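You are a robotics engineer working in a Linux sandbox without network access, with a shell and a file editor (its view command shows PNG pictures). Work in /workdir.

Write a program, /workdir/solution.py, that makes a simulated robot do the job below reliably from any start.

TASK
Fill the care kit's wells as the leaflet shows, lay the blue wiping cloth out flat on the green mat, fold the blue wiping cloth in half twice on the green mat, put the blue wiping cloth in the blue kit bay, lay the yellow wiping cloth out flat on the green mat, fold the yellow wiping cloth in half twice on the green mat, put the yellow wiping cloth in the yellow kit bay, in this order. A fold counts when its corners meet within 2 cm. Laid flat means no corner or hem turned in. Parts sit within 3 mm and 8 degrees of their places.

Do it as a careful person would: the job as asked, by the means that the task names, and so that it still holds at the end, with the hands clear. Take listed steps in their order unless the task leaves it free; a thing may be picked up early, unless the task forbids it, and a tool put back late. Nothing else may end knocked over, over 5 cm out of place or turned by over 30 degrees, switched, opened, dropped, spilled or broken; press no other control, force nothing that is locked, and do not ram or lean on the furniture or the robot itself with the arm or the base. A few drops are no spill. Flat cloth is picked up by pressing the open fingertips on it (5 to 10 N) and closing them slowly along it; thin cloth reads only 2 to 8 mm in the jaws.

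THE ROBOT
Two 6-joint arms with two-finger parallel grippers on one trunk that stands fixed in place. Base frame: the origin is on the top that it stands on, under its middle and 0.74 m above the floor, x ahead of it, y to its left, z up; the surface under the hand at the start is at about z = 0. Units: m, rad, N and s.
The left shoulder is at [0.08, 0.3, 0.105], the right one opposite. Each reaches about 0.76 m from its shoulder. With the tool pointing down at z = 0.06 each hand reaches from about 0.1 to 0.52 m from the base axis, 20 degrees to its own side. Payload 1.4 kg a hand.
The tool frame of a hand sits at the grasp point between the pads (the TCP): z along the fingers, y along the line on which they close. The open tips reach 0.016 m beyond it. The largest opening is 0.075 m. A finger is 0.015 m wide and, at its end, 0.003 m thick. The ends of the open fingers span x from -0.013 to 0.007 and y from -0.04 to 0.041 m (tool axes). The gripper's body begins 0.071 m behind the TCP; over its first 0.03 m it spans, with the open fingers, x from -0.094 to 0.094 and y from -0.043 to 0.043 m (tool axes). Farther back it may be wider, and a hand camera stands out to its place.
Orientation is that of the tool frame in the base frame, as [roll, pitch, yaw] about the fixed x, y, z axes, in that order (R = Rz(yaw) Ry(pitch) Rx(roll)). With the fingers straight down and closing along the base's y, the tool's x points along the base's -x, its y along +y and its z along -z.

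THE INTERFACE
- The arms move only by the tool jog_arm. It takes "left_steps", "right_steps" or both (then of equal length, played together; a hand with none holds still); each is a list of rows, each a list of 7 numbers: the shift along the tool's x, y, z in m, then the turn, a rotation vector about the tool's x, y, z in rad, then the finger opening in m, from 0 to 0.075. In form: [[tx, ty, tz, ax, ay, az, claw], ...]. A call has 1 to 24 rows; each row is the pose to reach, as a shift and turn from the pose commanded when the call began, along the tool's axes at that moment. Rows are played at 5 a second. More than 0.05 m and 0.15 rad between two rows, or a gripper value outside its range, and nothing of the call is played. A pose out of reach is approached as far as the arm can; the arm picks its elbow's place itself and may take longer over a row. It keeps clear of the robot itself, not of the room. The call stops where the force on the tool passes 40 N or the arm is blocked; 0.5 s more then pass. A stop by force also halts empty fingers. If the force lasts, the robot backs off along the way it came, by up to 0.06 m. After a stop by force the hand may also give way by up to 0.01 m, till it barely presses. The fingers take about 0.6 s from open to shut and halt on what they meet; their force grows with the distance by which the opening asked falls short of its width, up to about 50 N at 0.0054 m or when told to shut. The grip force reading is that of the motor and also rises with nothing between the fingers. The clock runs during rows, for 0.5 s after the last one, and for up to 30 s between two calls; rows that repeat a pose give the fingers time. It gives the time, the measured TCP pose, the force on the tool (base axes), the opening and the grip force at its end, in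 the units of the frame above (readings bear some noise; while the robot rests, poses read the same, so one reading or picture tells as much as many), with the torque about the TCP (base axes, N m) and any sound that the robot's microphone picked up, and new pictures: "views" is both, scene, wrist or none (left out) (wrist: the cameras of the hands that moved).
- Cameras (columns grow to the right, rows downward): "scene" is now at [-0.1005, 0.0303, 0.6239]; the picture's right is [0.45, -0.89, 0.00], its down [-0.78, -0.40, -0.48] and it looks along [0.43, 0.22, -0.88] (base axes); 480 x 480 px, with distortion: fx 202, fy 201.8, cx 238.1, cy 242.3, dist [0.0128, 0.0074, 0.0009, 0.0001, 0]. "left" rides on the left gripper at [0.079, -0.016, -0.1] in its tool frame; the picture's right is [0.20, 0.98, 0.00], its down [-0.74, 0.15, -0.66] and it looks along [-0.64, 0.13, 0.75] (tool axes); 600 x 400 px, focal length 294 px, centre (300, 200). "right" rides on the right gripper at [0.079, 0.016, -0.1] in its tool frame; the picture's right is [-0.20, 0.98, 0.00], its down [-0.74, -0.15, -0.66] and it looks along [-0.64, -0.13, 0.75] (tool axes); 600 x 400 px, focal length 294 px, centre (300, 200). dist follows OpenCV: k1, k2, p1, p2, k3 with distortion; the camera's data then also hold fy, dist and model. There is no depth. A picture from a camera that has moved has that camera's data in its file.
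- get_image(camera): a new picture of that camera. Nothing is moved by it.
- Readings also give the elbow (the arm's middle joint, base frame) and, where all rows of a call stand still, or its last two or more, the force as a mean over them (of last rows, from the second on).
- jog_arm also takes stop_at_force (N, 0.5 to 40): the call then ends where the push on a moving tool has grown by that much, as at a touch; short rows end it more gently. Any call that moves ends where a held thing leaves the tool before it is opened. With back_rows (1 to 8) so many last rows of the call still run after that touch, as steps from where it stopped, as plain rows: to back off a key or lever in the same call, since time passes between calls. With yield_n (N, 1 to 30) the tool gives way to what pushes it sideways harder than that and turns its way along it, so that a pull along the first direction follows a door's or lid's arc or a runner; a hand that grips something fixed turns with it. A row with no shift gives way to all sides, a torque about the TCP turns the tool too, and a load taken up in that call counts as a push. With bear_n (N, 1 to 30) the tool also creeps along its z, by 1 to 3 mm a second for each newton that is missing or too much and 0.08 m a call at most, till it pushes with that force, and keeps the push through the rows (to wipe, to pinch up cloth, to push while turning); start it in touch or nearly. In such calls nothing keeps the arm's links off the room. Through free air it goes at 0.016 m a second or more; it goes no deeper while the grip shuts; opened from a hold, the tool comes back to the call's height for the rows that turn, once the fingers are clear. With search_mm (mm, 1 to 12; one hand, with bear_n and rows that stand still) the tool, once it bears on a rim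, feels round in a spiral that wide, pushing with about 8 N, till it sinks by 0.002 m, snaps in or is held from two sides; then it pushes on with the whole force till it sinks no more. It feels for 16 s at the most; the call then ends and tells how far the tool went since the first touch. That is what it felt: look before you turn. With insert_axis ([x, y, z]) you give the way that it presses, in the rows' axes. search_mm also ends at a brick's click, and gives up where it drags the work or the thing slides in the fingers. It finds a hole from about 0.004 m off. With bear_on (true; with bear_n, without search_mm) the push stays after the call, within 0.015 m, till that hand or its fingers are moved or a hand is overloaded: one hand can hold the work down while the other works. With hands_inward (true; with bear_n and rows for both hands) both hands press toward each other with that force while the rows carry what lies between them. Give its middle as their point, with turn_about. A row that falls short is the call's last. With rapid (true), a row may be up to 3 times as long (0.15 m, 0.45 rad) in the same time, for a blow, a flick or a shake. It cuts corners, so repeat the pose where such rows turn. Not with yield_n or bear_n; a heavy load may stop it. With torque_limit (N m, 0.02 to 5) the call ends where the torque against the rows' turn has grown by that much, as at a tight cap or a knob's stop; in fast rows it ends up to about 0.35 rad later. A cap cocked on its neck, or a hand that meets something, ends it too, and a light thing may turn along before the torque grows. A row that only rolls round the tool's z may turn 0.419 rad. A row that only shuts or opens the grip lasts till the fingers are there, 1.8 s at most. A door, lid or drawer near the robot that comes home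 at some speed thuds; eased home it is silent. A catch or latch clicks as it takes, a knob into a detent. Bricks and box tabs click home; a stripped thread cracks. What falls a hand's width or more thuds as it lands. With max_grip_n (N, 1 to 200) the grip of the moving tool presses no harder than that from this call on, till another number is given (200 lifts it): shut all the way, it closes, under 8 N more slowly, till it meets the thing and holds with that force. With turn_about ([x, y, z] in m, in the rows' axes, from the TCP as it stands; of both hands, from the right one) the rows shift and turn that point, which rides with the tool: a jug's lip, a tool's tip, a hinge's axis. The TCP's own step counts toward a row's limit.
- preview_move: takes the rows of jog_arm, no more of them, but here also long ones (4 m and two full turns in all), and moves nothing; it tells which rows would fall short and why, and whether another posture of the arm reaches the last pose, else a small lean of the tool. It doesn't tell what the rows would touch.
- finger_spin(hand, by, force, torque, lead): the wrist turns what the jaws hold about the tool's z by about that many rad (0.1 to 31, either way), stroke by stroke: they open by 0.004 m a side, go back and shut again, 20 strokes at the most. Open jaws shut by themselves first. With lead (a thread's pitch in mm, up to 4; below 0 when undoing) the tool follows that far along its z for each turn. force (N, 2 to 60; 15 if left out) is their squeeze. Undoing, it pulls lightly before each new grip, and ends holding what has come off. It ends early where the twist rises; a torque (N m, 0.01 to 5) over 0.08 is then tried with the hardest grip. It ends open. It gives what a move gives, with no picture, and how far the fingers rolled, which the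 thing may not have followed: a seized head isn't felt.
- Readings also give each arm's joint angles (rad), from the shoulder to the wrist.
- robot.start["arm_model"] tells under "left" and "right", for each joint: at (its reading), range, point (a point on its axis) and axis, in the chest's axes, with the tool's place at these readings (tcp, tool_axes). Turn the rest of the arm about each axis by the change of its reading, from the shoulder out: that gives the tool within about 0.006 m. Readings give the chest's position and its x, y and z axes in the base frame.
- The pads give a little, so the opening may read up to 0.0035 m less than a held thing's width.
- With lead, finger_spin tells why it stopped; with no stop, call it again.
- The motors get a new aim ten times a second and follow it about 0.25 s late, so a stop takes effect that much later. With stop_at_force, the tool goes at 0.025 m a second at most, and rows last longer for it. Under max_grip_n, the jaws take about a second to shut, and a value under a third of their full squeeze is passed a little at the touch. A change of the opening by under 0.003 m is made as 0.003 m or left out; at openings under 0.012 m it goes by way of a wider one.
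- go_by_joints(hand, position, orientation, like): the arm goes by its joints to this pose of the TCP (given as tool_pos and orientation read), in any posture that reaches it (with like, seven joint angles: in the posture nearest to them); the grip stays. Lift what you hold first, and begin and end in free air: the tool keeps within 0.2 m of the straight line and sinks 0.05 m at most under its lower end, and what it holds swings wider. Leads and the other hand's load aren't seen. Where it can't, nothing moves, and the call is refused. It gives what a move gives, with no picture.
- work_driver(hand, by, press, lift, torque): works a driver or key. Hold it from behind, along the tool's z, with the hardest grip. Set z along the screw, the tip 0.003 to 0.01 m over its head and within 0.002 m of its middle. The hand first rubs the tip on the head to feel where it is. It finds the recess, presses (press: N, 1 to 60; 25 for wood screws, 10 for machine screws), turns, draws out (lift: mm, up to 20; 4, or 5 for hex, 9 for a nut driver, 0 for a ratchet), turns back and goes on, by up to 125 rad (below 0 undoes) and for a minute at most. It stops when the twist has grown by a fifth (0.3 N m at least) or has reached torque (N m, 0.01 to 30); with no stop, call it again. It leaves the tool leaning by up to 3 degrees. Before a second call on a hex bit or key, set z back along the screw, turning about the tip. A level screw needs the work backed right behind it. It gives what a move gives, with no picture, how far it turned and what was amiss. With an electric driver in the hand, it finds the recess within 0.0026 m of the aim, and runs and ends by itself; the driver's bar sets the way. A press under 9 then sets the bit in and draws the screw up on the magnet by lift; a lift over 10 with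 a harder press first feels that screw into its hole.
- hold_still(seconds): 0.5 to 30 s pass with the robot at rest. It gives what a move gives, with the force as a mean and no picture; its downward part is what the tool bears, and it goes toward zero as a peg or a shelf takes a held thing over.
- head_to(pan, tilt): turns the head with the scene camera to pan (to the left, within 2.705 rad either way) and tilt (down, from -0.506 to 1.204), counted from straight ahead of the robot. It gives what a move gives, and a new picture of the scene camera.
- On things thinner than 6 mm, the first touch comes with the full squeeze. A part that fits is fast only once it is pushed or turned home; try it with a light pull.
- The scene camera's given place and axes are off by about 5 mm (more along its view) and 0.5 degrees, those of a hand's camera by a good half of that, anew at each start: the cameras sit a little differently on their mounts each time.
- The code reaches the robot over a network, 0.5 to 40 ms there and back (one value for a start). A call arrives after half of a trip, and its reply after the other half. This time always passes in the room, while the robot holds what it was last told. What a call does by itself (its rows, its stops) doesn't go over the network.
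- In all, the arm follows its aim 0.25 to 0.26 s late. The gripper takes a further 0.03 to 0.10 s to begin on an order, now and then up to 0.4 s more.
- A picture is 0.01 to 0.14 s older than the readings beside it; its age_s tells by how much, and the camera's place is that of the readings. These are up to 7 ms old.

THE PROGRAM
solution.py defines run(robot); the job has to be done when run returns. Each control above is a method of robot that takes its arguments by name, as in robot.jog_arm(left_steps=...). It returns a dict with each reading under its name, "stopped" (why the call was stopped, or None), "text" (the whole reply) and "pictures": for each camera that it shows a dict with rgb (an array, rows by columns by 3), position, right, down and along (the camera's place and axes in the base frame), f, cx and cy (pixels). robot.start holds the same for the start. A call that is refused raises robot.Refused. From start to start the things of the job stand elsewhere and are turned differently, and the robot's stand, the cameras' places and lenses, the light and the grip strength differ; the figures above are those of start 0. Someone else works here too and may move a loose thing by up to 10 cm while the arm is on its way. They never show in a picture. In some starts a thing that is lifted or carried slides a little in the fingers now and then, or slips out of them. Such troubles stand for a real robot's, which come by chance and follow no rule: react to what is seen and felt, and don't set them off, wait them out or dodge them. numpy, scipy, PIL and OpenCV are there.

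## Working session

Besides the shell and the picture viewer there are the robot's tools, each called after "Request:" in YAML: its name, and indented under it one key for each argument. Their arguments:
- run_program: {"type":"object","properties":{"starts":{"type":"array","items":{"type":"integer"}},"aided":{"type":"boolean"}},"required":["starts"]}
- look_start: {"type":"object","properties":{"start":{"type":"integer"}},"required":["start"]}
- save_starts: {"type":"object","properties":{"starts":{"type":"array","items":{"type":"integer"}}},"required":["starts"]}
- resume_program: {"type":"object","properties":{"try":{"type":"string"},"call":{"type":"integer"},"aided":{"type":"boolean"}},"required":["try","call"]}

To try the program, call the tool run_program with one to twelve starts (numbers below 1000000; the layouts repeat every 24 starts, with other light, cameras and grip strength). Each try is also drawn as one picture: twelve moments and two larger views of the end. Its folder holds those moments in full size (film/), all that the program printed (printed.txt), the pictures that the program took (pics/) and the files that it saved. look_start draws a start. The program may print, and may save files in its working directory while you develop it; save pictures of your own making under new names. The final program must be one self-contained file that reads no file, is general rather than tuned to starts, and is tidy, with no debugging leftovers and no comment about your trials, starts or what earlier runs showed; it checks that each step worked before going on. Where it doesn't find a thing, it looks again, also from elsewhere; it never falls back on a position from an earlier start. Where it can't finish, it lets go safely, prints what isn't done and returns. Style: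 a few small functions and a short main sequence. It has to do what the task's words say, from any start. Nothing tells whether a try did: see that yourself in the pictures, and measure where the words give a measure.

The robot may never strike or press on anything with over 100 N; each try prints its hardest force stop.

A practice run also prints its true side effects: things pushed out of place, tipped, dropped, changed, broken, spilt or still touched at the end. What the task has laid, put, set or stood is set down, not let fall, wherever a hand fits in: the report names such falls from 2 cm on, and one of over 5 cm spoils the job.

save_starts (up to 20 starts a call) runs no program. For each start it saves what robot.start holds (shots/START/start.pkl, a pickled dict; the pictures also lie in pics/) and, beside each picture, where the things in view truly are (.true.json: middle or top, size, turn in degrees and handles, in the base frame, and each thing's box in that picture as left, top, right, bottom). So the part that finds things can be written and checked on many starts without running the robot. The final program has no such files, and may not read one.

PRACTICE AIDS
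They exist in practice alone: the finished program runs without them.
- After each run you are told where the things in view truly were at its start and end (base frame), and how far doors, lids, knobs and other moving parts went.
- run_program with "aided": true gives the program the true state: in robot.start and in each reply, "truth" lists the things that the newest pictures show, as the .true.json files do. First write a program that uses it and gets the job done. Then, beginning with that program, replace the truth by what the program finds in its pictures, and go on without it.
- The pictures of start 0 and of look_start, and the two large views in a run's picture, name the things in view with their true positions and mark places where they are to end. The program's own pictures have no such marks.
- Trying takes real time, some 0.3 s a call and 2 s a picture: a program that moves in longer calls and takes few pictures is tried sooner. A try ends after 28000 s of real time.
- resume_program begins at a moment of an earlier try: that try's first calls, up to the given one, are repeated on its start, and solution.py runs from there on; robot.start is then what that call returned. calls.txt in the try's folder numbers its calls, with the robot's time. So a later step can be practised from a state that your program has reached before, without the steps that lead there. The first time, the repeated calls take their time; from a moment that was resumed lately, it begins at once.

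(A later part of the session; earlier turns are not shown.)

```bash
cd /workdir && cat src/parts.py; cat dev/log.py dev/log_parts.py dev/log_cloth.py; cat dev/dry.py
```

```text
# ---------------------------------------------------------------- seeing the parts

STANDING_SPREAD = np.array([0.01, 0.01, 0.0003, 0.002, 0.002, 0.2])
GRIPPED_SPREAD = np.array([0.002, 0.002, 0.0004, 0.012, 0.012, 0.004])
HELD_SPREAD = np.array([0.0006, 0.0005, 0.002, 0.006, 0.03, 0.02])
LIKE_ENOUGH = 0.6


def band_sides(part, band, count):
    """A band as a prism: its corners at height zero, and the outward direction of the side after each."""
    if part.round:
        angles = np.arange(count) * 2 * np.pi / count
        return ahead(angles) * band[2], ahead(angles + np.pi / count)
    corners = np.array([(1, -1, 0), (1, 1, 0), (-1, 1, 0), (-1, -1, 0)]) * [*band[2:4], 0]
    points = np.linspace(corners, np.roll(corners, -1, 0), count // 4, endpoint=False, axis=1)
    return points.reshape(-1, 3), np.repeat(ahead(np.arange(4) * np.pi / 2), count // 4, 0)


def likeness(view, part, poses):
    """How well the picture's colours match the part at each of these poses; 1 at best."""
    eyes = apply(np.linalg.inv(poses), view.eye)[:, None]
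    matched, total, spill = 0, 0, 0
    for band in part.bands:
        ring, outward = band_sides(part, band, 12)
        ring = (ring + np.roll(ring, -1, 0)) / 2
        points = np.vstack([ring + UP * z for z in np.linspace(*band[:2], 7)[1::2]])
        normals = np.tile(outward, (3, 1)) * (band[1] - band[0]) * (band[2] + band[3]) / 3
        for end, sign in ((part.bands[0], -1), (part.bands[-1], 1)):
            if band is end:
                points = np.vstack([points, 0.8 * ring + UP * band[sign > 0]])
                normals = np.vstack([normals, np.tile(sign * UP * band[2] * band[3], (12, 1))])
        labels = view.label_at(view.project(apply(poses, points)))
        weights = (unit(eyes - points) * normals).sum(-1).clip(0) * (0.5 if band[4] == WHITE else 1)
        matched += (weights * np.where(labels == HIDDEN, 0.4, labels == band[4])).sum(1)
        total += weights.sum(1)
        if band[4] != WHITE:
            sideways = unit(np.cross(eyes, UP))
            beside = sideways * ((sideways * ring).sum(-1).max(1)[:, None, None] + 0.007)
            around = np.hstack([side * beside + UP * z for side in (-1, 1) for z in np.linspace(*band[:2], 3)])
            labels = view.label_at(view.project(apply(poses, around)))
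            spill = np.maximum(spill, (labels == band[4]).mean(1))
    return matched / total - 0.6 * spill


def part_edges(part, eye):
    """The part's outline and colour borders as seen from `eye`: points, tangents, outward directions, colours."""
    edges = []
    for index, band in enumerate(part.bands):
        corners, outward = band_sides(part, band, 48 if part.round else 24)
        middles, along = (corners + np.roll(corners, -1, 0)) / 2, np.cross(UP, outward)
        facing = ((eye - middles) * outward).sum(1) > 0
        found = [(point + UP * band[0], way, -UP) for point, way in zip(middles[facing], along[facing])]
        if band is part.bands[-1]:
            found += [(point + UP * band[1], way, UP) for point, way in zip(middles[~facing], along[~facing])]
        found += [(corner + UP * z, UP, unit(corner)) for corner in corners[facing != np.roll(facing, 1)]
                  for z in np.arange(band[0] + 0.002, band[1] - 0.001, 0.0025)]
        points, tangents, directions = np.reshape(found, (-1, 3, 3)).swapaxes(0, 1)
        seen = np.ones(len(points), bool)
        for above in part.bands[index + 1:]:
            for z in np.linspace(*above[:2], 3):
                cut = (points + (eye - points) * (z - points[:, 2:]) / (eye[2] - points[:, 2:]))[:, :2] / above[2:4]
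                seen &= (norm(cut) if part.round else np.abs(cut).max(1)) > 0.99
        edges.append((points[seen], tangents[seen], directions[seen], np.full(seen.sum(), band[4])))
    return [np.concatenate(values) for values in zip(*edges)]


def seek_edges(view, part, pose, reach):
    """The part's edge points, which of them the view shows within `reach` pixels, and where."""
    points, tangents, outward, colours = part_edges(part, apply(np.linalg.inv(pose), view.eye))
    return points, *view.edges(apply(pose, points), tangents @ pose[:3, :3].T, outward @ pose[:3, :3].T, colours, reach)


def fit_part(view, part, pose, pivot, spread):
    """Fits the part's edges, letting it shift and turn in the frame `pivot` by about `spread`."""
    twist, inside = np.zeros(6), np.linalg.inv(pivot) @ pose
    for reach in (8, 5, 3, 2):
        twists = twist + 1e-6 * np.eye(7, 6, -1)
        poses = pivot @ frame(twists[:, :3], twists[:, 3:]) @ inside
        points, found, pixels, normals = seek_edges(view, part, poses[0], reach)
        misses = ((view.project(apply(poses, points[found])) - pixels) * normals).sum(-1)
        twist += robust_step((misses[1:] - misses[0]).T / 1e-6, misses[0], np.diag(spread ** -2.0), twist, reach)[0]
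    return pivot @ frame(twist[:3], twist[3:]) @ inside


def floor_height(rig, points):
    """The height of the table, the mat or the tray under these points."""
    on_mat = np.abs(apply(np.linalg.inv(rig.mat), points)[..., :2]).max(-1) < MAT_HALF
    x, y, _ = np.moveaxis(apply(np.linalg.inv(rig.tray), points), -1, 0)
    on_tray = (x > TRAY_BOX[0]) & (x < TRAY_BOX[1]) & (y > TRAY_BOX[2]) & (y < TRAY_BOX[3])
    in_bay = (np.abs(np.abs(x) - BAY_X[BLUE]) < BAY_HALF) & (np.abs(y) < BAY_HALF)
    return np.select([in_bay, on_tray, on_mat], [TRAY_FLOOR, TRAY_TOP, MAT_TOP], 0.0)


def spot_standing(rig, view, part, centre, reach):
    """The likeness and the pose of the part where it best fits the view, within `reach` of the pose `centre`."""
    steps = np.arange(-reach, reach, 0.004)
    feet = apply(centre, np.stack(np.meshgrid(steps, steps, [0.0]), -1).reshape(-1, 3))
    feet[:, 2] = floor_height(rig, feet)
    key = next(band for band in part.bands if band[4] != WHITE)
    front = feet + UP * np.mean(key[:2]) + key[3] * unit((view.eye - feet) * [1, 1, 0])
    feet = feet[(view.label_at(view.project(front)) == key[4]) & (feet[:, 2] < TRAY_TOP)
                & (norm(feet - rig.left.base) > 0.075)]
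    if not len(feet):
        return 0, None
    turns = np.radians([0] if part.round else np.arange(0, 180, 12))[:, None, None] * UP
    poses = frame(feet, turns).reshape(-1, 4, 4)
    pose = poses[(likeness(view, part, poses) + 0.15 * (poses[:, 2, 3] == MAT_TOP)).argmax()]
    fit = fit_part(view, part, pose, pose, STANDING_SPREAD)
    return likeness(view, part, fit[None])[0] - 0.1 * (pose[2, 3] != MAT_TOP), fit


def rise(rig, arm):
    """Draws the hand up and, where it is stretched far out, back."""
    out = (arm.aim[:3, 3] - arm.base) * [1, 1, 0]
    shift = UP * max(0, 0.17 - arm.aim[2, 3]) - unit(out) * max(0, norm(out) - 0.46)
    rig.move({arm: [arm.leaned(frame(share * shift) @ arm.aim, 0.01) for share in (0.33, 0.67, 1)]}, speed=0.2)


def survey(rig, wanted):
    """Looks over the mat, from one side after the other; gives the poses of those wanted parts that it sees."""
    best = dict.fromkeys(wanted, (LIKE_ENOUGH, None))
    rise(rig, rig.left)
    for eye, target in (((0, .16), (0, .02)), ((-.03, -.1), (-.03, .02)), ((.08, 0), (-.05, 0)), ((-.05, -.1), (0, -.17)),
                        ((0, .25), (0, .3))):
        view = rig.look_from(rig.left, apply(rig.mat, (*eye, 0.36)), apply(rig.mat, (*target, 0)))
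        for part in wanted:
            best[part] = max(best[part], spot_standing(rig, view, part, rig.mat, MAT_HALF + 0.09), key=lambda seen: seen[0])
        if min(score for score, _ in best.values()) > 0.78:
            break
    return {part: pose for part, (_, pose) in best.items() if pose is not None}


# ---------------------------------------------------------------- filling the wells

def hand_points(width):
    """Points on the fingers, the gripper's plate and the camera, in the tool's frame."""
    fingers = []
    for side in (-1, 1):
        tip, root, _ = finger_corners(width, side).reshape(3, 2, 2, 3)
        fingers.append(np.linspace(*np.linspace(tip, root, 9, axis=1), 6).reshape(-1, 3))
    plate = list(itertools.product(np.linspace(-0.094, 0.01, 7), np.linspace(-0.05, 0.05, 7), [-0.071]))
    camera = list(itertools.product((0.06, 0.08, 0.1), np.linspace(-0.036, 0.036, 5), (-0.08, -0.1, -0.12)))
    return np.vstack([*fingers, plate, camera])


def clearance(poses, points, others):
    """The least distance, for each pose, between these points and the parts in `others`."""
    least = np.full(len(poses), 0.1)
    for part, place in others.items():
        if place is not None:
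            local = apply(np.linalg.inv(place) @ poses, points)
            half, height = np.max(part.bands, 0)[2:4], part.bands[-1][1]
            aside = norm(local[..., :2]) - half[0] if part.round else (np.abs(local[..., :2]) - half).max(-1)
            least = np.minimum(least, np.maximum(aside, np.abs(local[..., 2] - height / 2) - height / 2).min(1))
    return least


def grip_width(part, hold):
    """The part's width between the jaws, given its pose in the tool's frame."""
    half = np.max(part.bands, 0)[2:4]
    return 2 * (half[0] if part.round else np.abs(hold[1, :2]) @ half)


def well_pose(rig, part):
    return rig.tray @ level(part.well_x, WELL_ROW, np.pi / 2, TRAY_FLOOR)


def rate_holds(rig, part, place, yaws, tilt, gap, others):
    """The best hand pose on the part at `place` among these yaws, with its merit (below zero: not usable)."""
    arm, tip = rig.left, apply(place, UP * part.grip_z)
    poses = hand_pose(tip, yaws, tilt)
    hold = np.linalg.inv(poses[0]) @ place
    room = np.minimum(arm.room(poses), arm.room(raised(poses, 0.042)))
    free = clearance(poses, hand_points(min(grip_width(part, hold) + gap, OPEN)), others)
    sight = clearance(poses, np.linspace(arm.mount[:3, 3], hold[:3, 3]), others)
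    off_base = norm((apply(poses, arm.mount[:3, 3]) - arm.base)[:, :2])
    twist = np.abs(wrap(yaws - heading(tip - arm.base)))
    merit = np.where((room > 0.03) & (free > 0.001) & (off_base > 0.085),
                     2 + 40 * free.clip(max=0.012) + 10 * sight.clip(max=0.02) + room.clip(max=0.3)
                     + 3 * off_base.clip(max=0.14) - 0.1 * twist, -9)
    return poses[merit.argmax()], merit.max()


def plan_carry(rig, part, place, goal, others):
    """The hand's poses to take the part at `place` and to set it at `goal`, or None."""
    plans = []
    for tilt in np.radians(np.arange(0, 45, 2)):
        ends = [rate_holds(rig, part, end, np.radians(np.arange(-130, 140, 10)) if part.round
                           else heading(end[None, :, 0]) + across, tilt, gap, others)
                for across in ([0] if part.round else [0, -np.pi / 2, np.pi])
                for end, gap in ((place, 0.022), (goal, 0.006))]
        plans += [(take[1] + put[1] - 2 * tilt ** 2, take[0], put[0]) for take, put in zip(ends[::2], ends[1::2])]
    merit, take, put = max(plans, key=lambda plan: plan[0])
    return (take, put) if merit > 0 else None


def travel(rig, pose, others, load=np.zeros((0, 3)), grip=None):
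    """Lifts the left hand as far as needed to clear the parts, swings it over and lowers it to the pose."""
    arm = rig.left
    points = np.vstack([hand_points(OPEN if grip else arm.width), load])
    for height in np.arange(0.04, 0.26, 0.015):
        ends = [arm.leaned(raised(end, max(0, height - apply(end, TIP)[2])), 0.02) for end in (arm.aim, pose)]
        way = arm.true_pose(np.linspace(*arm.solve(np.array(ends)), 40))
        if apply(way, points)[..., 2].min() > TRAY_TOP + 0.008 and clearance(way, points, others).min() > 0.012:
            break
    rig.move({arm: [ends[0], *way[4::5], arm.leaned(pose, 0)]}, grips={arm: grip or arm.grip})


def take_part(rig, part, pose, places, others):
    """Grips the standing part; gives its pose in the tool's frame."""
    arm, place = rig.left, places[part]
    width = grip_width(part, np.linalg.inv(pose) @ place)
    above = raised(pose, part.bands[-1][1] - part.grip_z + 0.012)
    travel(rig, arm.leaned(above, 0.02), {**others, **places}, grip=min(width + 0.022, OPEN))
    score, places[part] = spot_standing(rig, rig.look(arm), part, place, 0.012)
    if score < LIKE_ENOUGH or norm((places[part] - place)[:3, 3]) > 0.012:
        raise Trouble("it is no longer where it was seen")
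    turn = 0 if part.round else wrap(heading(places[part][:, 0]) - heading(place[:, 0]), np.pi)
    pose = frame(places[part][:3, 3], UP * turn) @ frame(-place[:3, 3]) @ pose
    rig.move({arm: [raised(pose, 0.025), pose]}, speed=0.08)
    rig.settle(arm, pose)
    rig.set_grip(arm, [width + 0.012, width + 0.006, width + 0.002, 0, 0])
    if abs(arm.width - width) > 0.007:
        raise Trouble(f"the jaws closed to {arm.width} m")
    view = rig.look(arm)
    tool = tool_in(view, arm)
    place = level(*places[part][:2, 3], heading(place[:, 0]), place[2, 3])
    place = place @ level(0, 0, wrap(heading(tool[:, 1]) - heading(place[:, 0]), np.pi / 2))
    place = frame(tool[:3, 1] * (tool[:3, 1] @ (tool[:3, 3] - apply(place, UP * part.grip_z)))) @ place
    return np.linalg.inv(tool) @ fit_part(view, part, place, place, GRIPPED_SPREAD)


def tool_in(view, arm):
    """The tool's pose as the registered view of its camera gives it."""
    return view.pose @ np.linalg.inv(arm.camera(arm.errors)) @ arm.pose


def spot_held(view, arm, part, hold):
    """The part's pose in the tool's frame: `hold`, unless the view shows that it has slid."""
    if abs(arm.width - grip_width(part, hold)) > 0.009:
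        raise Trouble("it has slipped out of the fingers")
    tool = tool_in(view, arm)
    starts = [raised(tool, -drop) @ frame(turn=(0, pitch, 0)) @ hold for drop in (0, .005, .01, .015) for pitch in (0, -.15, .15)]
    fits = [fit_part(view, part, start, tool, HELD_SPREAD) for start in starts]
    scores = np.array([seek_edges(view, part, fit, 1)[1].mean() for fit in fits])
    fit = fits[scores.argmax() if scores.max() > scores[0] + 0.1 else 0]
    ends = view.project(apply(np.array([fit, tool @ hold]), [0 * UP, part.bands[-1][1] * UP]))
    return hold if norm(ends[0] - ends[1]).max() < 4 else np.linalg.inv(tool) @ fit


def hand_for(part, goal, hold, like):
    """The tool's pose that brings the held part to `goal`, turned as near to the pose `like` as its shape allows."""
    spin = heading((like @ hold)[:, 0]) - heading(goal[:, 0])
    return goal @ level(0, 0, spin if part.round else spin - wrap(spin, np.pi)) @ np.linalg.inv(hold)


def let_go(rig, part):
    arm = rig.left
    arm.goal = arm.q
    rig.play({arm: arm.q[None]})
    rig.set_grip(arm, [arm.width + 0.008] * 2)
    rig.move({arm: [arm.leaned(raised(arm.aim, by), 0.01) for by in (0.03, part.bands[-1][1] - part.grip_z + 0.018)]},
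             speed=0.07)


def insert(rig, part, hold):
    """Lines the held part up over its well, feels round for the opening and sets it down; tells whether it is in."""
    arm, depth = rig.left, TRAY_TOP - TRAY_FLOOR
    pose = hand_for(part, well_pose(rig, part), hold, arm.pose)
    rig.move({arm: [raised(pose, depth + 0.003)]}, speed=0.04)
    rig.settle(arm, raised(pose, depth + 0.003))
    for aside in (0 * UP, *0.0025 * ahead(np.arange(6) * np.pi / 3)):
        rig.move({arm: frame(aside + np.outer((depth + 0.005, depth - 0.01), UP)) @ pose}, speed=0.03, trimmed=True)
        if (arm.pose @ hold)[2, 3] < TRAY_TOP - 0.0045:
            rig.move({arm: [raised(arm.pose, TRAY_FLOOR - (arm.pose @ hold)[2, 3] - 0.003)]}, speed=0.03)
        if (arm.pose @ hold)[2, 3] < TRAY_FLOOR + 0.009:
            return True
    rig.move({arm: [raised(pose, depth + 0.008)]}, speed=0.04)
    return False


def stow_part(rig, part, places, stowed):
    """Brings one part to its well, or else to a handier place on the mat; tells whether it is in the well."""
    arm, others = rig.left, {**stowed, **{other: place for other, place in places.items() if other is not part}}
    if part not in places:
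        raise Trouble("it is not to be seen")
    well = well_pose(rig, part)
    for goal in (well, *(rig.mat @ level(x, y, 1.1, MAT_TOP) for y in (0.1, 0.03, -0.04) for x in (0.03, 0.1, -0.04))):
        if plan := plan_carry(rig, part, places[part], goal, others):
            break
    else:
        raise Trouble("there is no room to grip it")
    hold = take_part(rig, part, plan[0], places, stowed)
    foot = apply(hold, band_sides(part, part.bands[0], 12)[0])
    travel(rig, raised(hand_for(part, goal, hold, plan[1]), 0.028), others, foot)
    if goal is well:
        for _ in range(2):
            hold = spot_held(rig.look(arm), arm, part, hold)
            if insert(rig, part, hold):
                let_go(rig, part)
                return True
        goal = places[part]
        travel(rig, raised(hand_for(part, goal, hold, plan[0]), 0.028), others, foot)
    hold = spot_held(rig.look(arm), arm, part, hold)
    rig.move({arm: [arm.leaned(raised(hand_for(part, goal, hold, arm.pose), -0.002), 0)]}, speed=0.04)
    let_go(rig, part)
    return False


def fill_wells(rig):
    stowed = {}
    for part in PARTS:
        for attempt in range(3):
            try:
                if stow_part(rig, part, survey(rig, PARTS[len(stowed):]), stowed):
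                    break
            except Trouble as trouble:
                print(f"{part.name}: {trouble}")
                let_go(rig, part)
        stowed[part] = well_pose(rig, part)


# ======== DEV LOGGING (not part of the final program)
import builtins, os, pickle, time, traceback, functools
np.set_printoptions(suppress=True, linewidth=220, precision=4)
_S = dict(n=0, t=0, truth=None, views=[], t0=time.time(), rig=None, states={}, reply=None)
def print(*a):
    with open('log.txt', 'a') as f: builtins.print(f"[{_S['n']} {_S['t']:.0f}s]", *a, file=f)
class _Tap:
    def __init__(s, robot): s._r = robot; s.start = robot.start; s.Refused = robot.Refused
    def __getattr__(s, name):
        def call(**k):
            g = _S['rig']
            if g: _S['states'][_S['n']] = (g.state.copy(), g.doubt.astype(np.float64) if name != 'x' else None, [(a.command, a.goal, a.grip) for a in g.arms])
            r = getattr(s._r, name)(**k); _S['n'] += 1; _S['t'] = r.get('time', _S['t'])
            if 'left_tool_pos' in r: _S['reply'] = {a: b for a, b in r.items() if a != 'pictures'}
            if r.get('truth'): _S['truth'] = r['truth']
            known = ('time', 'left_', 'right_', 'left joints allow', 'right joints allow', 'chest', 'head pan', 'stops so far', 'stopped in')
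            extra = [l for l in r.get('text', '').split('\n') if l and not l.startswith(known) and name != 'get_image']
            if r.get('stopped') or extra: print('REPLY', name, r.get('stopped'), extra)
            return r
        return call
def _after(owner, name, post):
    f = getattr(owner, name) if owner else globals()[name]
    @functools.wraps(f)
    def g(*a, **k):
        out = f(*a, **k)
        try: post(out, *a, **k)
        except Exception: print('LOGERR', traceback.format_exc())
        return out
    if owner: setattr(owner, name, g)
    else: globals()[name] = g
def _snap(v, rig, arm=None):
    name = arm.side if arm else 'scene'
    v.meta = dict(k=len(_S['views']), call=_S['n'], cam=name, truth=_S['truth'], width=arm and arm.width, focal=v.focal, centre=v.centre, mat=rig.mat, tray=rig.tray,
                  pose=arm.camera(arm.errors) if arm else v.pose, tool=arm and arm.pose, tools=[a.pose for a in rig.arms], hidden=np.packbits(v.labels == HIDDEN))
    _S['views'].append(v.meta)
def _reg(v, rig, view, arm): v.meta.update(pose=v.pose, mat=rig.mat, tray=rig.tray, tool=arm and arm.pose)
_after(Rig, 'snap', _snap); _after(Rig, 'register', _reg)
_S['plays'] = []
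_after(Rig, 'play', lambda o, rig, *a, **k: _S['plays'].append((_S['n'], [(a.command, a.q, _S['reply'][a.side + '_ft_force'], _S['reply'][a.side + '_ft_torque'], a.width) for a in rig.arms])))
_after(Rig, '__init__', lambda o, rig, robot: _S.update(rig=rig))
def _W(): return level(.335, .25) @ np.linalg.inv(_S['rig'].mat)
def _true(name): return [o for o in _S['truth'] or [] if o['name'] == name]
def _show(T): return f"{(T[:3, 3] * 1000).round(1)} {np.degrees(turn_of(T)).round(1)}"
def resumed(robot, run, call):
    """dev: the rig of an earlier try at one of its own calls"""
    d = pickle.load(open(f'/workdir/runs/{run}/dev.pkl', 'rb')); rig = Rig.__new__(Rig); rig.robot = robot
    st, doubt, arms = d['states'][call]; rig.state = st.copy(); rig.doubt = doubt.copy(); rig.arms = rig.left, rig.right = Arm.__new__(Arm), Arm.__new__(Arm)
    last = [p for n, p in d['plays'] if n <= call][-1]
    for a, (c, g, w), m, sl, p in zip(rig.arms, arms, d['arms'], (Rig.LEFT, Rig.RIGHT), last):
        a.__dict__.update(m); a.errors = rig.state[sl]; a.command, a.goal, a.grip, a.q, a.width = c, g, w, p[1], p[4]
    _S['rig'] = rig; _S['n'] = call; _S['plays'].append((call, last))
    return rig
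_run = run
def run(robot):
    try: _run(_Tap(robot))
    except Exception as e: print('Traceback', ' > '.join(f'{f.name}:{f.lineno}' for f in traceback.extract_tb(e.__traceback__) if f.name != 'g'), repr(e))
    g = _S['rig']; _S['states'][_S['n']] = (g.state.copy(), g.doubt, [(a.command, a.goal, a.grip) for a in g.arms])
    last = None
    for n, s in _S['states'].items():
        if last is not None and (s[1] == last).all(): _S['states'][n] = (s[0], last, s[2])
        else: last = s[1]
    pickle.dump(dict(plays=_S['plays'], views=_S['views'], states=_S['states'], arms=[a.__dict__ for a in g.arms]), open('dev.pkl', 'wb'))
    print('END real', round(time.time() - _S['t0']), 'cpu', round(time.process_time()), 'pics', len(_S['views']))
def _cmp(part, pose):
    t = _true(part.name); P = _W() @ pose
    if not t: return ''
    return f"vs truth {((apply(P, UP * part.bands[-1][1] / 2) - t[0]['centre']) * 1000).round(1)} tilt {np.degrees(np.arccos(min(1,P[2, 2]))):.1f}/{t[0].get('tilt')}" + ('' if part.round else f" yaw {np.degrees(heading(P[:, 0])):.0f}/{t[0]['yaw']}")
_after(None, 'survey', lambda o, rig, wanted: print('survey missing', [p.name for p in wanted if p not in o]))
_after(None, 'plan_carry', lambda o, rig, part, place, goal, others: print('PLAN', part.name, place[:2, 3], o and [(np.degrees(heading(-p[:, 0])).round(), np.degrees(np.arccos(-p[2, 2])).round()) for p in o].__repr__().replace('np.float64','')))
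_after(None, 'take_part', lambda o, rig, part, *a: print(' took', rig.left.width, _cmp(part, rig.left.pose @ o)))
_after(None, 'spot_held', lambda o, view, arm, part, hold: (_S.update(hold=o, part=part), print(' held v', view.meta['k'], 'slid', _show(o @ np.linalg.inv(hold)), seek_edges(view, part, tool_in(view, arm) @ o, 1)[1].mean().round(2), 'shot', _show(np.linalg.inv(arm.pose @ o) @ tool_in(view, arm) @ o), _cmp(part, tool_in(view, arm) @ o))))
def _foot(o, rig, **k):
    if _S.get('part'):
        T = rig.left.pose @ _S['hold']; print('    foot', ((T - well_pose(rig, _S['part']))[:3, 3] * 1000).round(1), np.degrees(T[:2, 2]).round(1), _S['reply']['left_ft_force'], rig.left.width)
        if rig.left.grip > 0: _S['part'] = None
_after(Rig, 'jog', _foot)
def _cloths():
    return _true('wiping cloth')
def _cl(near):
    c = min(_cloths(), key=lambda o: norm(np.array(o['centre'][:2]) - near[:2]))
    return c, apply(np.linalg.inv(_W()), np.array(c['own_corners']))
def _mm(P): return (np.array(P) * 1000).round().astype(int).tolist()
def _rep(tag, near=(.33, .22)):
    if not _cloths(): return
    c, P = _cl(np.array(near)); print(tag, _mm(P), 'sides', _mm(norm(P - np.roll(P, -1, 0))), 'open', c['lies_open'], 'top', c['top_z'], {k: v for k, v in c.items() if k not in ('name', 'centre', 'corners', 'own_corners', 'lies_open', 'top_z')} or '')
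    return P
def _top(view, pts=None):
    grid = np.stack(np.meshgrid(np.arange(.72, -.22, -.001), np.arange(.62, .02, -.001), [.004]), -1)[:, :, 0][..., [1, 0, 2]]
    return cv2.remap(view.rgb, view.project(grid).astype(np.float32), None, cv2.INTER_LINEAR).clip(0, 255).astype(np.uint8)
def _px(p): return (int(round((.72 - p[1]) * 1000)), int(round((.62 - p[0]) * 1000)))
def _save():
    c = _px(_S['mid']); im = cv2.getRectSubPix(_S['top'], (480, 440), (float(c[0]), float(c[1])))
    cv2.imwrite(_S['topname'], im[..., ::-1])
def _over(view, rig, *a, **k):
    if _S.get('prev') is not None:
        hid = np.unpackbits(view.meta['hidden']).reshape(view.labels.shape) > 0; hid = ndimage.binary_dilation(hid, iterations=4)
        view.meta['merged'] = view.labels.astype(np.uint8).tobytes().__len__()
        v = View.__new__(View); v.__dict__.update(view.__dict__); v.rgb = np.where(hid[..., None], _S['prev'].rgb, view.rgb); _S['over'] = v
_after(Rig, 'snap', lambda v, *a, **k: _S.update(prev=_S.get('cur'), cur=v))
_after(None, 'overlook', _over)
def _sight(o, rig, colour, *a, **k):
    box, stray = rectangle_of(o); _S.update(top=_top(_S['over']), mid=middle_of(o), topname=f"top_{_S['n']:04d}.png")
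    print('SIGHT v', _S['over'].meta['k'], 'area', round(area_of(o) / SIDE ** 2, 2), 'stray', round(stray * 1000, 1), *((_mm(box[:, :2]), _mm(sides_of(box))) if stray < .03 else ()))
    P = _rep('  truth', _S['mid'])
    for p in o[::2]: cv2.circle(_S['top'], _px(p), 0, (255, 255, 255), -1)
    for c in corners_of(o): cv2.putText(_S['top'], f'{c.merit:.1f}', _px(c.point - .012 * c.inward + [-.005, .012, 0]), 0, .45, (0, 0, 0), 1)
    if P is not None:
        for i, p in enumerate(P): cv2.circle(_S['top'], _px(p), 2, (255, 0, 0), -1); cv2.putText(_S['top'], str(i), _px(p + [.004, -.004, 0]), 0, .45, (255, 0, 0), 1)
    _save()
_after(None, 'sight_cloth', _sight)
_pinch = pinch
def pinch(rig, pinches, *a, **k):
    for arm, w in pinches.items():
        t = tip_of(w.pose)
        if 'top' in _S: cv2.line(_S['top'], _px(t - .018 * w.inward), _px(t + .018 * w.inward), (255, 0, 255) if arm.side == 'left' else (255, 128, 0), 2); _save()
    print('PINCH', [(arm.side, _mm(tip_of(w.pose)[:2]), 'yaw', round(np.degrees(heading(w.pose[:, 1]) - np.pi / 2)), 'tilt', round(np.degrees(np.arccos(min(1, -w.pose[2, 2])))), round(float(w.cost), 2)) for arm, w in pinches.items()])
    try: return _pinch(rig, pinches, *a, **k)
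    finally: print('  widths', [arm.width for arm in pinches])
_release = release
def release(rig, outward, *a, **k):
    print('  release at', [_mm(tip_of(m.pose)) for m in outward], 'aim', [_mm(tip_of(m.aim)) for m in outward], [m.width for m in outward]); return _release(rig, outward, *a, **k)
def _spy(name, before=False):
    f = globals()[name]
    def g(rig, *a, **k):
        def shot(tag):
            for m in rig.arms:
                if tip_of(m.aim)[2] < .15: rig.snap(m)
            _rep(f'    {tag} {name}', (.33, .27))
        if before: shot('before')
        out = f(rig, *a, **k); shot('after'); return out
    globals()[name] = g
_after(None, 'nip', lambda o, rig, p: print('  nip', [(a.side, a.width) for a in p]))
def _close(rig, c, off=(-.1, -.13, .2)):
    rig.swing({rig.left: rig.viewpoint(rig.left, np.r_[c[:2], 0] + off, np.r_[c[:2], 0])}, {rig.left: OPEN}); v = rig.snap(rig.left)
    cv2.imwrite(f"close_{_S['n']:04d}.png", cv2.getRectSubPix(v.rgb, (340, 270), (300., 135.)).clip(0, 255).astype(np.uint8)[..., ::-1])
def _var(first): return int(os.path.basename(os.getcwd())[:3]) - first
"""dry run of solution.py on a mock robot (perfect tracking, grey pictures). args: run whose last truth is used"""
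import sys,os,pickle,numpy as np
sys.path.insert(0,'/workdir'); os.makedirs('/tmp/'+os.environ.get('N','025')+'_start'+os.environ.get('K','1'),exist_ok=True); os.chdir('/tmp/'+os.environ.get('N','025')+'_start'+os.environ.get('K','1')); open('log.txt','w')
import solution as S
start=pickle.load(open('/workdir/shots/1/start.pkl','rb'))
views=pickle.load(open(f'/workdir/runs/{sys.argv[1] if len(sys.argv)>1 else "010_start1"}/dev.pkl','rb'))['views']
truth=[v['truth'] for v in views if v['truth'] and sum(o['name']=='wiping cloth' for o in v['truth'])==2][-1]
class Refused(Exception): pass
class R:
    start=start; Refused=Refused; t=0
    def reply(s,**k): return dict(time=R.t,stopped=None,text='',truth=truth,**k)
    def head_to(s,**k): return s.reply()
    def hold_still(s,**k): return s.reply()
    def get_image(s,camera):
        p=dict(start['pictures'][camera]); p['rgb']=p['rgb']*0+150; return s.reply(pictures={camera:p})
    def jog_arm(s,**k):
        out={}
        for a in S._S['rig'].arms:
            q,w=a.q,a.width
            if a.side+'_steps' in k:
                rows=np.array(k[a.side+'_steps']); P=S.frame(rows[:,:3],rows[:,3:6]); st=np.linalg.inv(np.r_[[np.eye(4)],P[:-1]])@P; m=3 if k.get('rapid') else 1
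                if S.norm(st[:,:3,3]).max()>.05*m or S.norm(S.turn_of(st)).max()>.15*m: raise Refused('row too long')
                q=a.inverse(a.chain(a.command)[-1]@a.tool@P[-1]); w=max(rows[-1,6],.003); n=len(rows)
            out.update({a.side+'_joint angles':np.insert(q,2,0),a.side+'_gripper_width':w,a.side+'_ft_force':[0]*3,a.side+'_ft_torque':[0]*3,a.side+'_tool_pos':[0]*3})
        R.t+=n/5+.5
        return s.reply(**out)
os.environ['DRY']='1'
def rect(x0,x1,y0,y1):
    c=np.array([(x0,y0,.004),(x1,y0,.004),(x1,y1,.004),(x0,y1,.004)])*[.1475,.1475,1]
    return S.apply(S.level(.335,.25)@S.LAID_OUT,np.vstack([np.linspace(a,b,int(S.norm(a-b)/.002),endpoint=False) for a,b in zip(c,np.roll(c,-1,0))]))
RECT=dict(f=rect(-1,1,-1,1),n=rect(-1,0,-1,1),q=rect(-1,0,-1,0),N=rect(0,1,-1,1),Q=rect(0,1,-1,0))
import itertools; O=pickle.load(open("/workdir/tmp/outlines.pkl","rb")); O=itertools.cycle([RECT[k] if k in RECT else O[int(k)] for k in os.environ.get("FROM","7").split(",")]); S.sight_cloth=lambda rig,*a,**k:(S.overlook(rig,np.array([.33,.24,0])),next(O))[1]
S.run(R()); L=open('log.txt').read().split('\n'); print('\n'.join(l[:200] for l in (L[-14:] if any('Traceback' in l for l in L) else L[-40:])))
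```

```bash
cd /workdir && cat dev/tops.sh dev/mont.py dev/pics.py; for d in runs/040_*; do echo $d; grep -E "SIGHT|PINCH|truth" $d/log.txt | grep -v "vs truth" | cut -c1-170 | awk '/SIGHT/{a=$7+0} {if (a>0.85 || /PINCH/) print}' | sed 's/\[\[.*\]\] sides/sides/' | head -14; done
```

```text
#!/bin/bash
# tops.sh RUNGLOB [cols] [scale]: montage of the top-down debug pictures
cd /workdir; python3 dev/mont.py tmp/a.png ${2:-4} ${3:-1} $(ls runs/$1*/top_*.png)
#!/usr/bin/env python3
"""mont.py out cols scale files..."""
import sys,os
from PIL import Image,ImageDraw
out,cols,sc,*fs=sys.argv[1:]; cols=int(cols); sc=float(sc)
ims=[Image.open(f).convert('RGB') for f in fs]; ims=[i.resize((int(i.width*sc),int(i.height*sc)),Image.LANCZOS) for i in ims]
w=max(i.width for i in ims);h=max(i.height for i in ims)
M=Image.new('RGB',(w*min(cols,len(ims)),h*((len(ims)+cols-1)//cols)))
for k,(i,f) in enumerate(zip(ims,fs)):
    ImageDraw.Draw(i).text((3,3),os.path.basename(f)[:-4],fill=(255,0,0)); M.paste(i,(w*(k%cols),h*(k//cols)))
M.save(out)
"""pics.py RUN from to [cam]: files of the run's own pictures between these call numbers"""
import sys,pickle,glob,os
run=sys.argv[1]; V=pickle.load(open(f'/workdir/runs/{run}/dev.pkl','rb'))['views']
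fs=sorted(glob.glob(f'/workdir/runs/{run}/pics/*.png'),key=lambda f:int(os.path.basename(f).split('_')[0]))[-len(V):]
print(' '.join(f for f,v in zip(fs,V) if int(sys.argv[2])<=v['call']<=int(sys.argv[3]) and (len(sys.argv)<5 or v['cam']==sys.argv[4]) and (v['tool'] is None or v['tool'][2,3]<.2)))
runs/040_start0
[256 348s] PINCH [('left', [284, 68], 'yaw', 57, 'tilt', 1, 0.0), ('right', [385, -138], 'yaw', -227, 'tilt', 1, 0.0)]
[297 404s] PINCH [('left', [359, 191], 'yaw', 66, 'tilt', 1, 0.0), ('right', [139, 79], 'yaw', -43, 'tilt', 8, 0.15)]
[325 453s] PINCH [('left', [475, 364], 'yaw', -226, 'tilt', 11, 0.04), ('right', [409, 118], 'yaw', 38, 'tilt', 19, 0.08)]
[350 499s] SIGHT v 72 area 0.99 stray 13.8 [[172, 115], [463, 82], [491, 378], [198, 407]] [293, 297, 295, 293]
[350 499s]   truth sides [293, 277, 291, 292] open 0.99 top 0.015 
[350 499s] PINCH [('left', [204, 390], 'yaw', 55, 'tilt', 5, 0.01), ('right', [179, 127], 'yaw', -241, 'tilt', 1, 0.0)]
[375 541s] SIGHT v 80 area 1.0 stray 18.0 [[178, 117], [475, 99], [494, 394], [200, 412]] [297, 296, 294, 295]
[375 541s]   truth sides [290, 289, 294, 292] open 1.0 top 0.009 
[375 541s] PINCH [('left', [479, 386], 'yaw', -224, 'tilt', 8, 0.03), ('right', [464, 107], 'yaw', 41, 'tilt', 25, 0.13)]
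[398 581s] SIGHT v 88 area 0.99 stray 16.2 [[189, 118], [481, 105], [493, 403], [199, 411]] [293, 298, 295, 293]
[398 581s]   truth sides [292, 290, 284, 277] open 1.0 top 0.013 
runs/040_start1
[213 288s] PINCH [('left', [276, 66], 'yaw', 53, 'tilt', 1, 0.0), ('right', [371, -139], 'yaw', -226, 'tilt', 1, 0.0)]
[254 336s] PINCH [('left', [209, 414], 'yaw', 32, 'tilt', 1, 0.0), ('right', [361, 188], 'yaw', 77, 'tilt', 25, 0.13)]
runs/040_start11
[177 237s] PINCH [('left', [286, 66], 'yaw', 53, 'tilt', 1, 0.0), ('right', [414, -140], 'yaw', 52, 'tilt', 1, 0.0)]
[214 290s] SIGHT v 54 area 0.9 stray 27.8 [[192, 158], [465, 63], [511, 350], [211, 399]] [290, 291, 304, 243]
[214 290s]   truth sides [285, 284, 269, 250] open 0.89 top 0.031 
[214 290s] PINCH [('left', [220, 385], 'yaw', 41, 'tilt', 1, 0.0), ('right', [199, 135], 'yaw', -228, 'tilt', 1, 0.0)]
[239 330s] SIGHT v 62 area 0.99 stray 23.9 [[198, 401], [208, 111], [507, 112], [499, 404]] [291, 299, 292, 300]
[239 330s]   truth sides [288, 280, 266, 278] open 0.98 top 0.015 
[239 330s] PINCH [('left', [483, 398], 'yaw', -226, 'tilt', 2, 0.06), ('right', [498, 122], 'yaw', 48, 'tilt', 34, 0.25)]
runs/040_start2
[159 216s] PINCH [('left', [288, 65], 'yaw', 49, 'tilt', 1, 0.0), ('right', [385, -140], 'yaw', -226, 'tilt', 1, 0.0)]
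[195 261s] PINCH [('left', [228, 418], 'yaw', -188, 'tilt', 17, 0.08), ('right', [355, 178], 'yaw', 60, 'tilt', 22, 0.1)]
[229 306s] SIGHT v 52 area 0.95 stray 25.0 [[174, 385], [188, 110], [486, 131], [445, 426]] [276, 299, 298, 274]
[229 306s]   truth sides [294, 278, 276, 286] open 0.95 top 0.018 
[229 306s] PINCH [('left', [433, 421], 'yaw', -218, 'tilt', 11, 0.09), ('right', [475, 139], 'yaw', 53, 'tilt', 31, 0.2)]
runs/040_start4
[172 229s] PINCH [('left', [286, 70], 'yaw', 54, 'tilt', 1, 0.0), ('right', [386, -134], 'yaw', -227, 'tilt', 1, 0.0)]
[206 282s] PINCH [('left', [464, 298], 'yaw', -242, 'tilt', 8, 0.01), ('right', [193, 160], 'yaw', 17, 'tilt', 4, 0.0)]
runs/040_start5
[164 226s] PINCH [('left', [284, 70], 'yaw', 56, 'tilt', 1, 0.0), ('right', [382, -135], 'yaw', -226, 'tilt', 1, 0.0)]
[205 284s] PINCH [('left', [226, 420], 'yaw', 14, 'tilt', 1, 0.0), ('right', [346, 203], 'yaw', 84, 'tilt', 28, 0.17)]
[242 328s] PINCH [('left', [220, 413], 'yaw', 20, 'tilt', 1, 0.0), ('right', [340, 183], 'yaw', 56, 'tilt', 22, 0.1)]
[280 385s] PINCH [('left', [399, 297], 'yaw', -232, 'tilt', 20, 0.15), ('right', [335, 18], 'yaw', 31, 'tilt', 1, 0.0)]
[307 425s] PINCH [('left', [216, 408], 'yaw', 45, 'tilt', 1, 0.0), ('right', [190, 128], 'yaw', -228, 'tilt', 1, 0.0)]
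[336 474s] PINCH [('left', [405, 399], 'yaw', -223, 'tilt', 5, 0.01), ('right', [398, 124], 'yaw', 52, 'tilt', 19, 0.08)]
[371 520s] PINCH [('right', [250, 46], 'yaw', -203, 'tilt', 1, 0.0)]
runs/040_start8
[196 266s] PINCH [('left', [286, 61], 'yaw', 58, 'tilt', 1, 0.0), ('right', [381, -140], 'yaw', -232, 'tilt', 1, 0.0)]
[237 325s] PINCH [('left', [358, 195], 'yaw', -268, 'tilt', 1, 0.0), ('right', [143, 68], 'yaw', -45, 'tilt', 5, 0.07)]
[261 367s] SIGHT v 59 area 0.97 stray 18.5 [[179, 109], [480, 103], [494, 398], [219, 402]] [301, 296, 275, 296]
[261 367s]   truth sides [277, 286, 287, 276] open 0.95 top 0.018 
[275 389s] SIGHT v 61 area 0.97 stray 17.6 [[180, 114], [479, 104], [495, 399], [220, 407]] [299, 296, 276, 295]
[275 389s]   truth sides [282, 286, 291, 289] open 0.95 top 0.017 
[275 389s] PINCH [('left', [484, 391], 'yaw', -225, 'tilt', 8, 0.01), ('right', [471, 115], 'yaw', 43, 'tilt', 28, 0.17)]
[299 433s] SIGHT v 69 area 1.0 stray 9.2 [[191, 114], [491, 97], [497, 393], [206, 410]] [301, 296, 292, 296]
[299 433s]   truth sides [291, 285, 275, 284] open 0.99 top 0.013 
[299 433s] PINCH [('left', [488, 381], 'yaw', -232, 'tilt', 1, 0.0), ('right', [482, 104], 'yaw', 36, 'tilt', 28, 0.17)]
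[325 477s] SIGHT v 77 area 1.01 stray 10.7 [[199, 114], [493, 92], [516, 389], [216, 408]] [296, 298, 300, 295]
[325 477s]   truth sides [292, 293, 289, 295] open 1.0 top 0.011 
[325 477s] PINCH [('left', [225, 398], 'yaw', 42, 'tilt', 1, 0.0), ('right', [207, 121], 'yaw', -231, 'tilt', 1, 0.0)]
[350 517s] SIGHT v 85 area 0.99 stray 17.5 [[195, 111], [471, 83], [502, 377], [201, 409]] [278, 296, 302, 298]
runs/040_start9
[162 218s] PINCH [('left', [283, 65], 'yaw', 55, 'tilt', 1, 0.0), ('right', [415, -141], 'yaw', 44, 'tilt', 1, 0.0)]
[209 287s] PINCH [('left', [231, 431], 'yaw', -196, 'tilt', 5, 0.01), ('right', [361, 180], 'yaw', 66, 'tilt', 25, 0.13)]
[246 338s] PINCH [('left', [217, 413], 'yaw', 85, 'tilt', 1, 0.0), ('right', [355, 183], 'yaw', 65, 'tilt', 25, 0.13)]
[287 398s] PINCH [('left', [205, 389], 'yaw', 6, 'tilt', 5, 0.01), ('right', [199, 107], 'yaw', -217, 'tilt', 1, 0.0)]
[311 440s] PINCH [('left', [193, 378], 'yaw', 44, 'tilt', 11, 0.04), ('right', [199, 114], 'yaw', -228, 'tilt', 1, 0.0)]
[336 481s] PINCH [('left', [233, 399], 'yaw', -207, 'tilt', 1, 0.0), ('right', [199, 130], 'yaw', -247, 'tilt', 1, 0.0)]
[359 525s] SIGHT v 90 area 0.88 stray 18.0 [[191, 125], [443, 67], [492, 334], [207, 417]] [258, 271, 297, 292]
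[359 525s]   truth sides [289, 268, 279, 216] open 0.87 top 0.029 
[359 525s] PINCH [('left', [215, 396], 'yaw', 53, 'tilt', 1, 0.0), ('right', [201, 134], 'yaw', -246, 'tilt', 1, 0.0)]
[384 566s] SIGHT v 98 area 0.91 stray 26.5 [[172, 126], [439, 70], [499, 359], [235, 409]] [272, 295, 268, 291]
[384 566s]   truth sides [291, 288, 260, 263] open 0.91 top 0.023 
[384 566s] PINCH [('left', [482, 351], 'yaw', -231, 'tilt', 8, 0.01), ('right', [427, 80], 'yaw', 31, 'tilt', 16, 0.05)]
[415 627s] SIGHT v 108 area 0.94 stray 35.8
[415 627s]   truth sides [259, 285, 290, 287] open 0.94 top 0.029 
```

```bash
cd /workdir && python3 dev/mont.py tmp/a.png 4 0.8 runs/040_start0/top_03{50,75,98}.png runs/040_start11/top_0239.png $(ls runs/040_start8/top_*.png | tail -n +4 | head -8)
```

```text
(no output)
```

View /workdir/tmp/a.png

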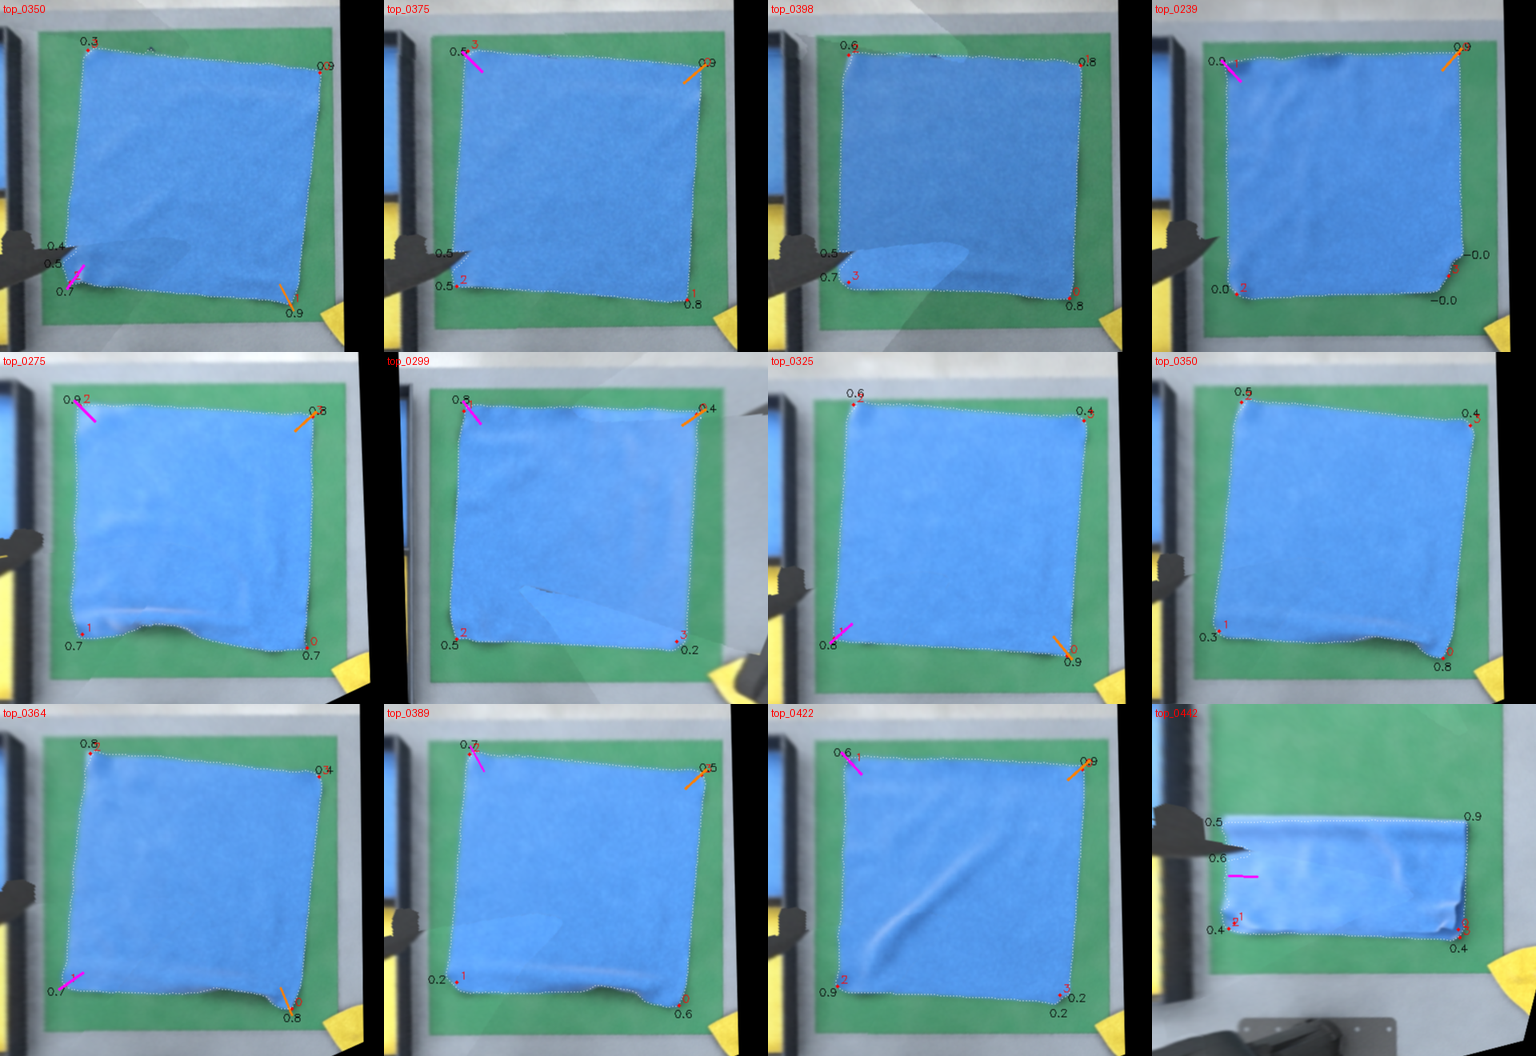

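```bash
cd /workdir && for d in runs/040_start{0,1,8,11,5}; do echo $d; awk '/CLOTH/{exit} {print}' $d/log.txt | grep -vE "foot|took|held v|survey missing \[\]" | sed 's/PLAN //' | cut -c1-100; done
```

```text
runs/040_start0
[11 17s] cleaner bottle [0.1912 0.3804] [((80.0), (12.0)), ((80.0), (12.0))]
[34 44s] defoamer bottle [0.2071 0.1869] [((-0.0), (4.0)), ((30.0), (4.0))]
[55 73s] test strip tube [0.2638 0.3092] [((30.0), (10.0)), ((30.0), (10.0))]
[76 101s] grease pot [0.3866 0.3508] [((10.0), (12.0)), ((30.0), (12.0))]
[96 128s] drain stopper [0.3417 0.1725] [((-20.0), (18.0)), ((40.0), (18.0))]
[119 159s] fuse case [0.3506 0.2657] [((63.0), (30.0)), ((91.0), (30.0))]
[140 185s] hand brush [0.4301 0.1092] [((23.0), (38.0)), ((1.0), (38.0))]
[187 252s] hand brush [0.4279 0.1101] [((23.0), (38.0)), ((1.0), (38.0))]
[230 316s] hand brush [0.4269 0.1146] [((30.0), (38.0)), ((1.0), (38.0))]
runs/040_start1
[11 17s] cleaner bottle [0.2202 0.3384] [((60.0), (10.0)), ((80.0), (10.0))]
[32 41s] defoamer bottle [0.1875 0.1835] [((10.0), (4.0)), ((30.0), (4.0))]
[57 73s] test strip tube [0.3605 0.2799] [((-0.0), (12.0)), ((30.0), (12.0))]
[79 102s] grease pot [0.3061 0.3807] [((20.0), (12.0)), ((30.0), (12.0))]
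[101 127s] drain stopper [0.3706 0.1432] [((-60.0), (18.0)), ((30.0), (18.0))]
[122 158s] fuse case [0.2183 0.2522] [((9.0), (30.0)), ((-0.0), (30.0))]
[143 190s] hand brush [0.2932 0.1452] [((-16.0), (38.0)), ((-0.0), (38.0))]
[186 254s] hand brush [0.2924 0.1445] [((-18.0), (38.0)), ((-0.0), (38.0))]
runs/040_start8
[17 24s] cleaner bottle [0.2394 0.3202] [((40.0), (12.0)), ((80.0), (12.0))]
[65 87s] defoamer bottle [0.2191 0.2348] [((20.0), (4.0)), ((30.0), (4.0))]
[86 116s] test strip tube [0.3033 0.3044] [((-0.0), (12.0)), ((30.0), (12.0))]
[106 144s] grease pot [0.3778 0.3574] [((10.0), (12.0)), ((30.0), (12.0))]
[124 170s] drain stopper [0.4399 0.1563] [((-20.0), (20.0)), ((30.0), (20.0))]
[147 202s] fuse case [0.4117 0.2466] [((24.0), (30.0)), ((0.0), (30.0))]
[168 231s] hand brush [0.322  0.1582] [((-11.0), (38.0)), ((0.0), (38.0))]
runs/040_start11
[9 14s] cleaner bottle [0.2226 0.364 ] [((60.0), (12.0)), ((80.0), (12.0))]
[34 44s] defoamer bottle [0.2321 0.1109] [((-50.0), (4.0)), ((30.0), (4.0))]
[59 80s] test strip tube [0.3684 0.2783] [((-0.0), (12.0)), ((30.0), (12.0))]
[83 112s] grease pot [0.3829 0.3667] [((10.0), (12.0)), ((30.0), (12.0))]
[106 142s] drain stopper [0.4312 0.234 ] [((-10.0), (20.0)), ((30.0), (20.0))]
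[128 173s] fuse case [0.2904 0.227 ] [((15.0), (30.0)), ((0.0), (30.0))]
[153 206s] hand brush [0.2212 0.2179] [((30.0), (38.0)), ((0.0), (38.0))]
runs/040_start5
[11 16s] cleaner bottle [0.2082 0.385 ] [((80.0), (12.0)), ((80.0), (12.0))]
[33 43s] defoamer bottle [0.1991 0.1902] [((-0.0), (4.0)), ((30.0), (4.0))]
[50 68s] test strip tube [0.2787 0.3113] [((30.0), (12.0)), ((30.0), (12.0))]
[70 94s] grease pot [0.3772 0.3969] [((20.0), (12.0)), ((30.0), (12.0))]
[90 120s] drain stopper [0.3922 0.2061] [((-20.0), (20.0)), ((30.0), (20.0))]
[108 147s] fuse case [0.262 0.298] [((81.0), (32.0)), ((0.0), (32.0))]
[110 152s] fuse case: it is no longer where it was seen
[118 162s] fuse case [0.2609 0.2813] [((6.0), (30.0)), ((90.0), (30.0))]
[120 166s] fuse case: it is no longer where it was seen
[126 175s] fuse case [0.2623 0.2978] [((74.0), (32.0)), ((0.0), (32.0))]
[131 184s] fuse case: the jaws closed to 0.0 m
[137 192s] hand brush [0.3582 0.1204] [((-17.0), (38.0)), ((0.0), (38.0))]
```

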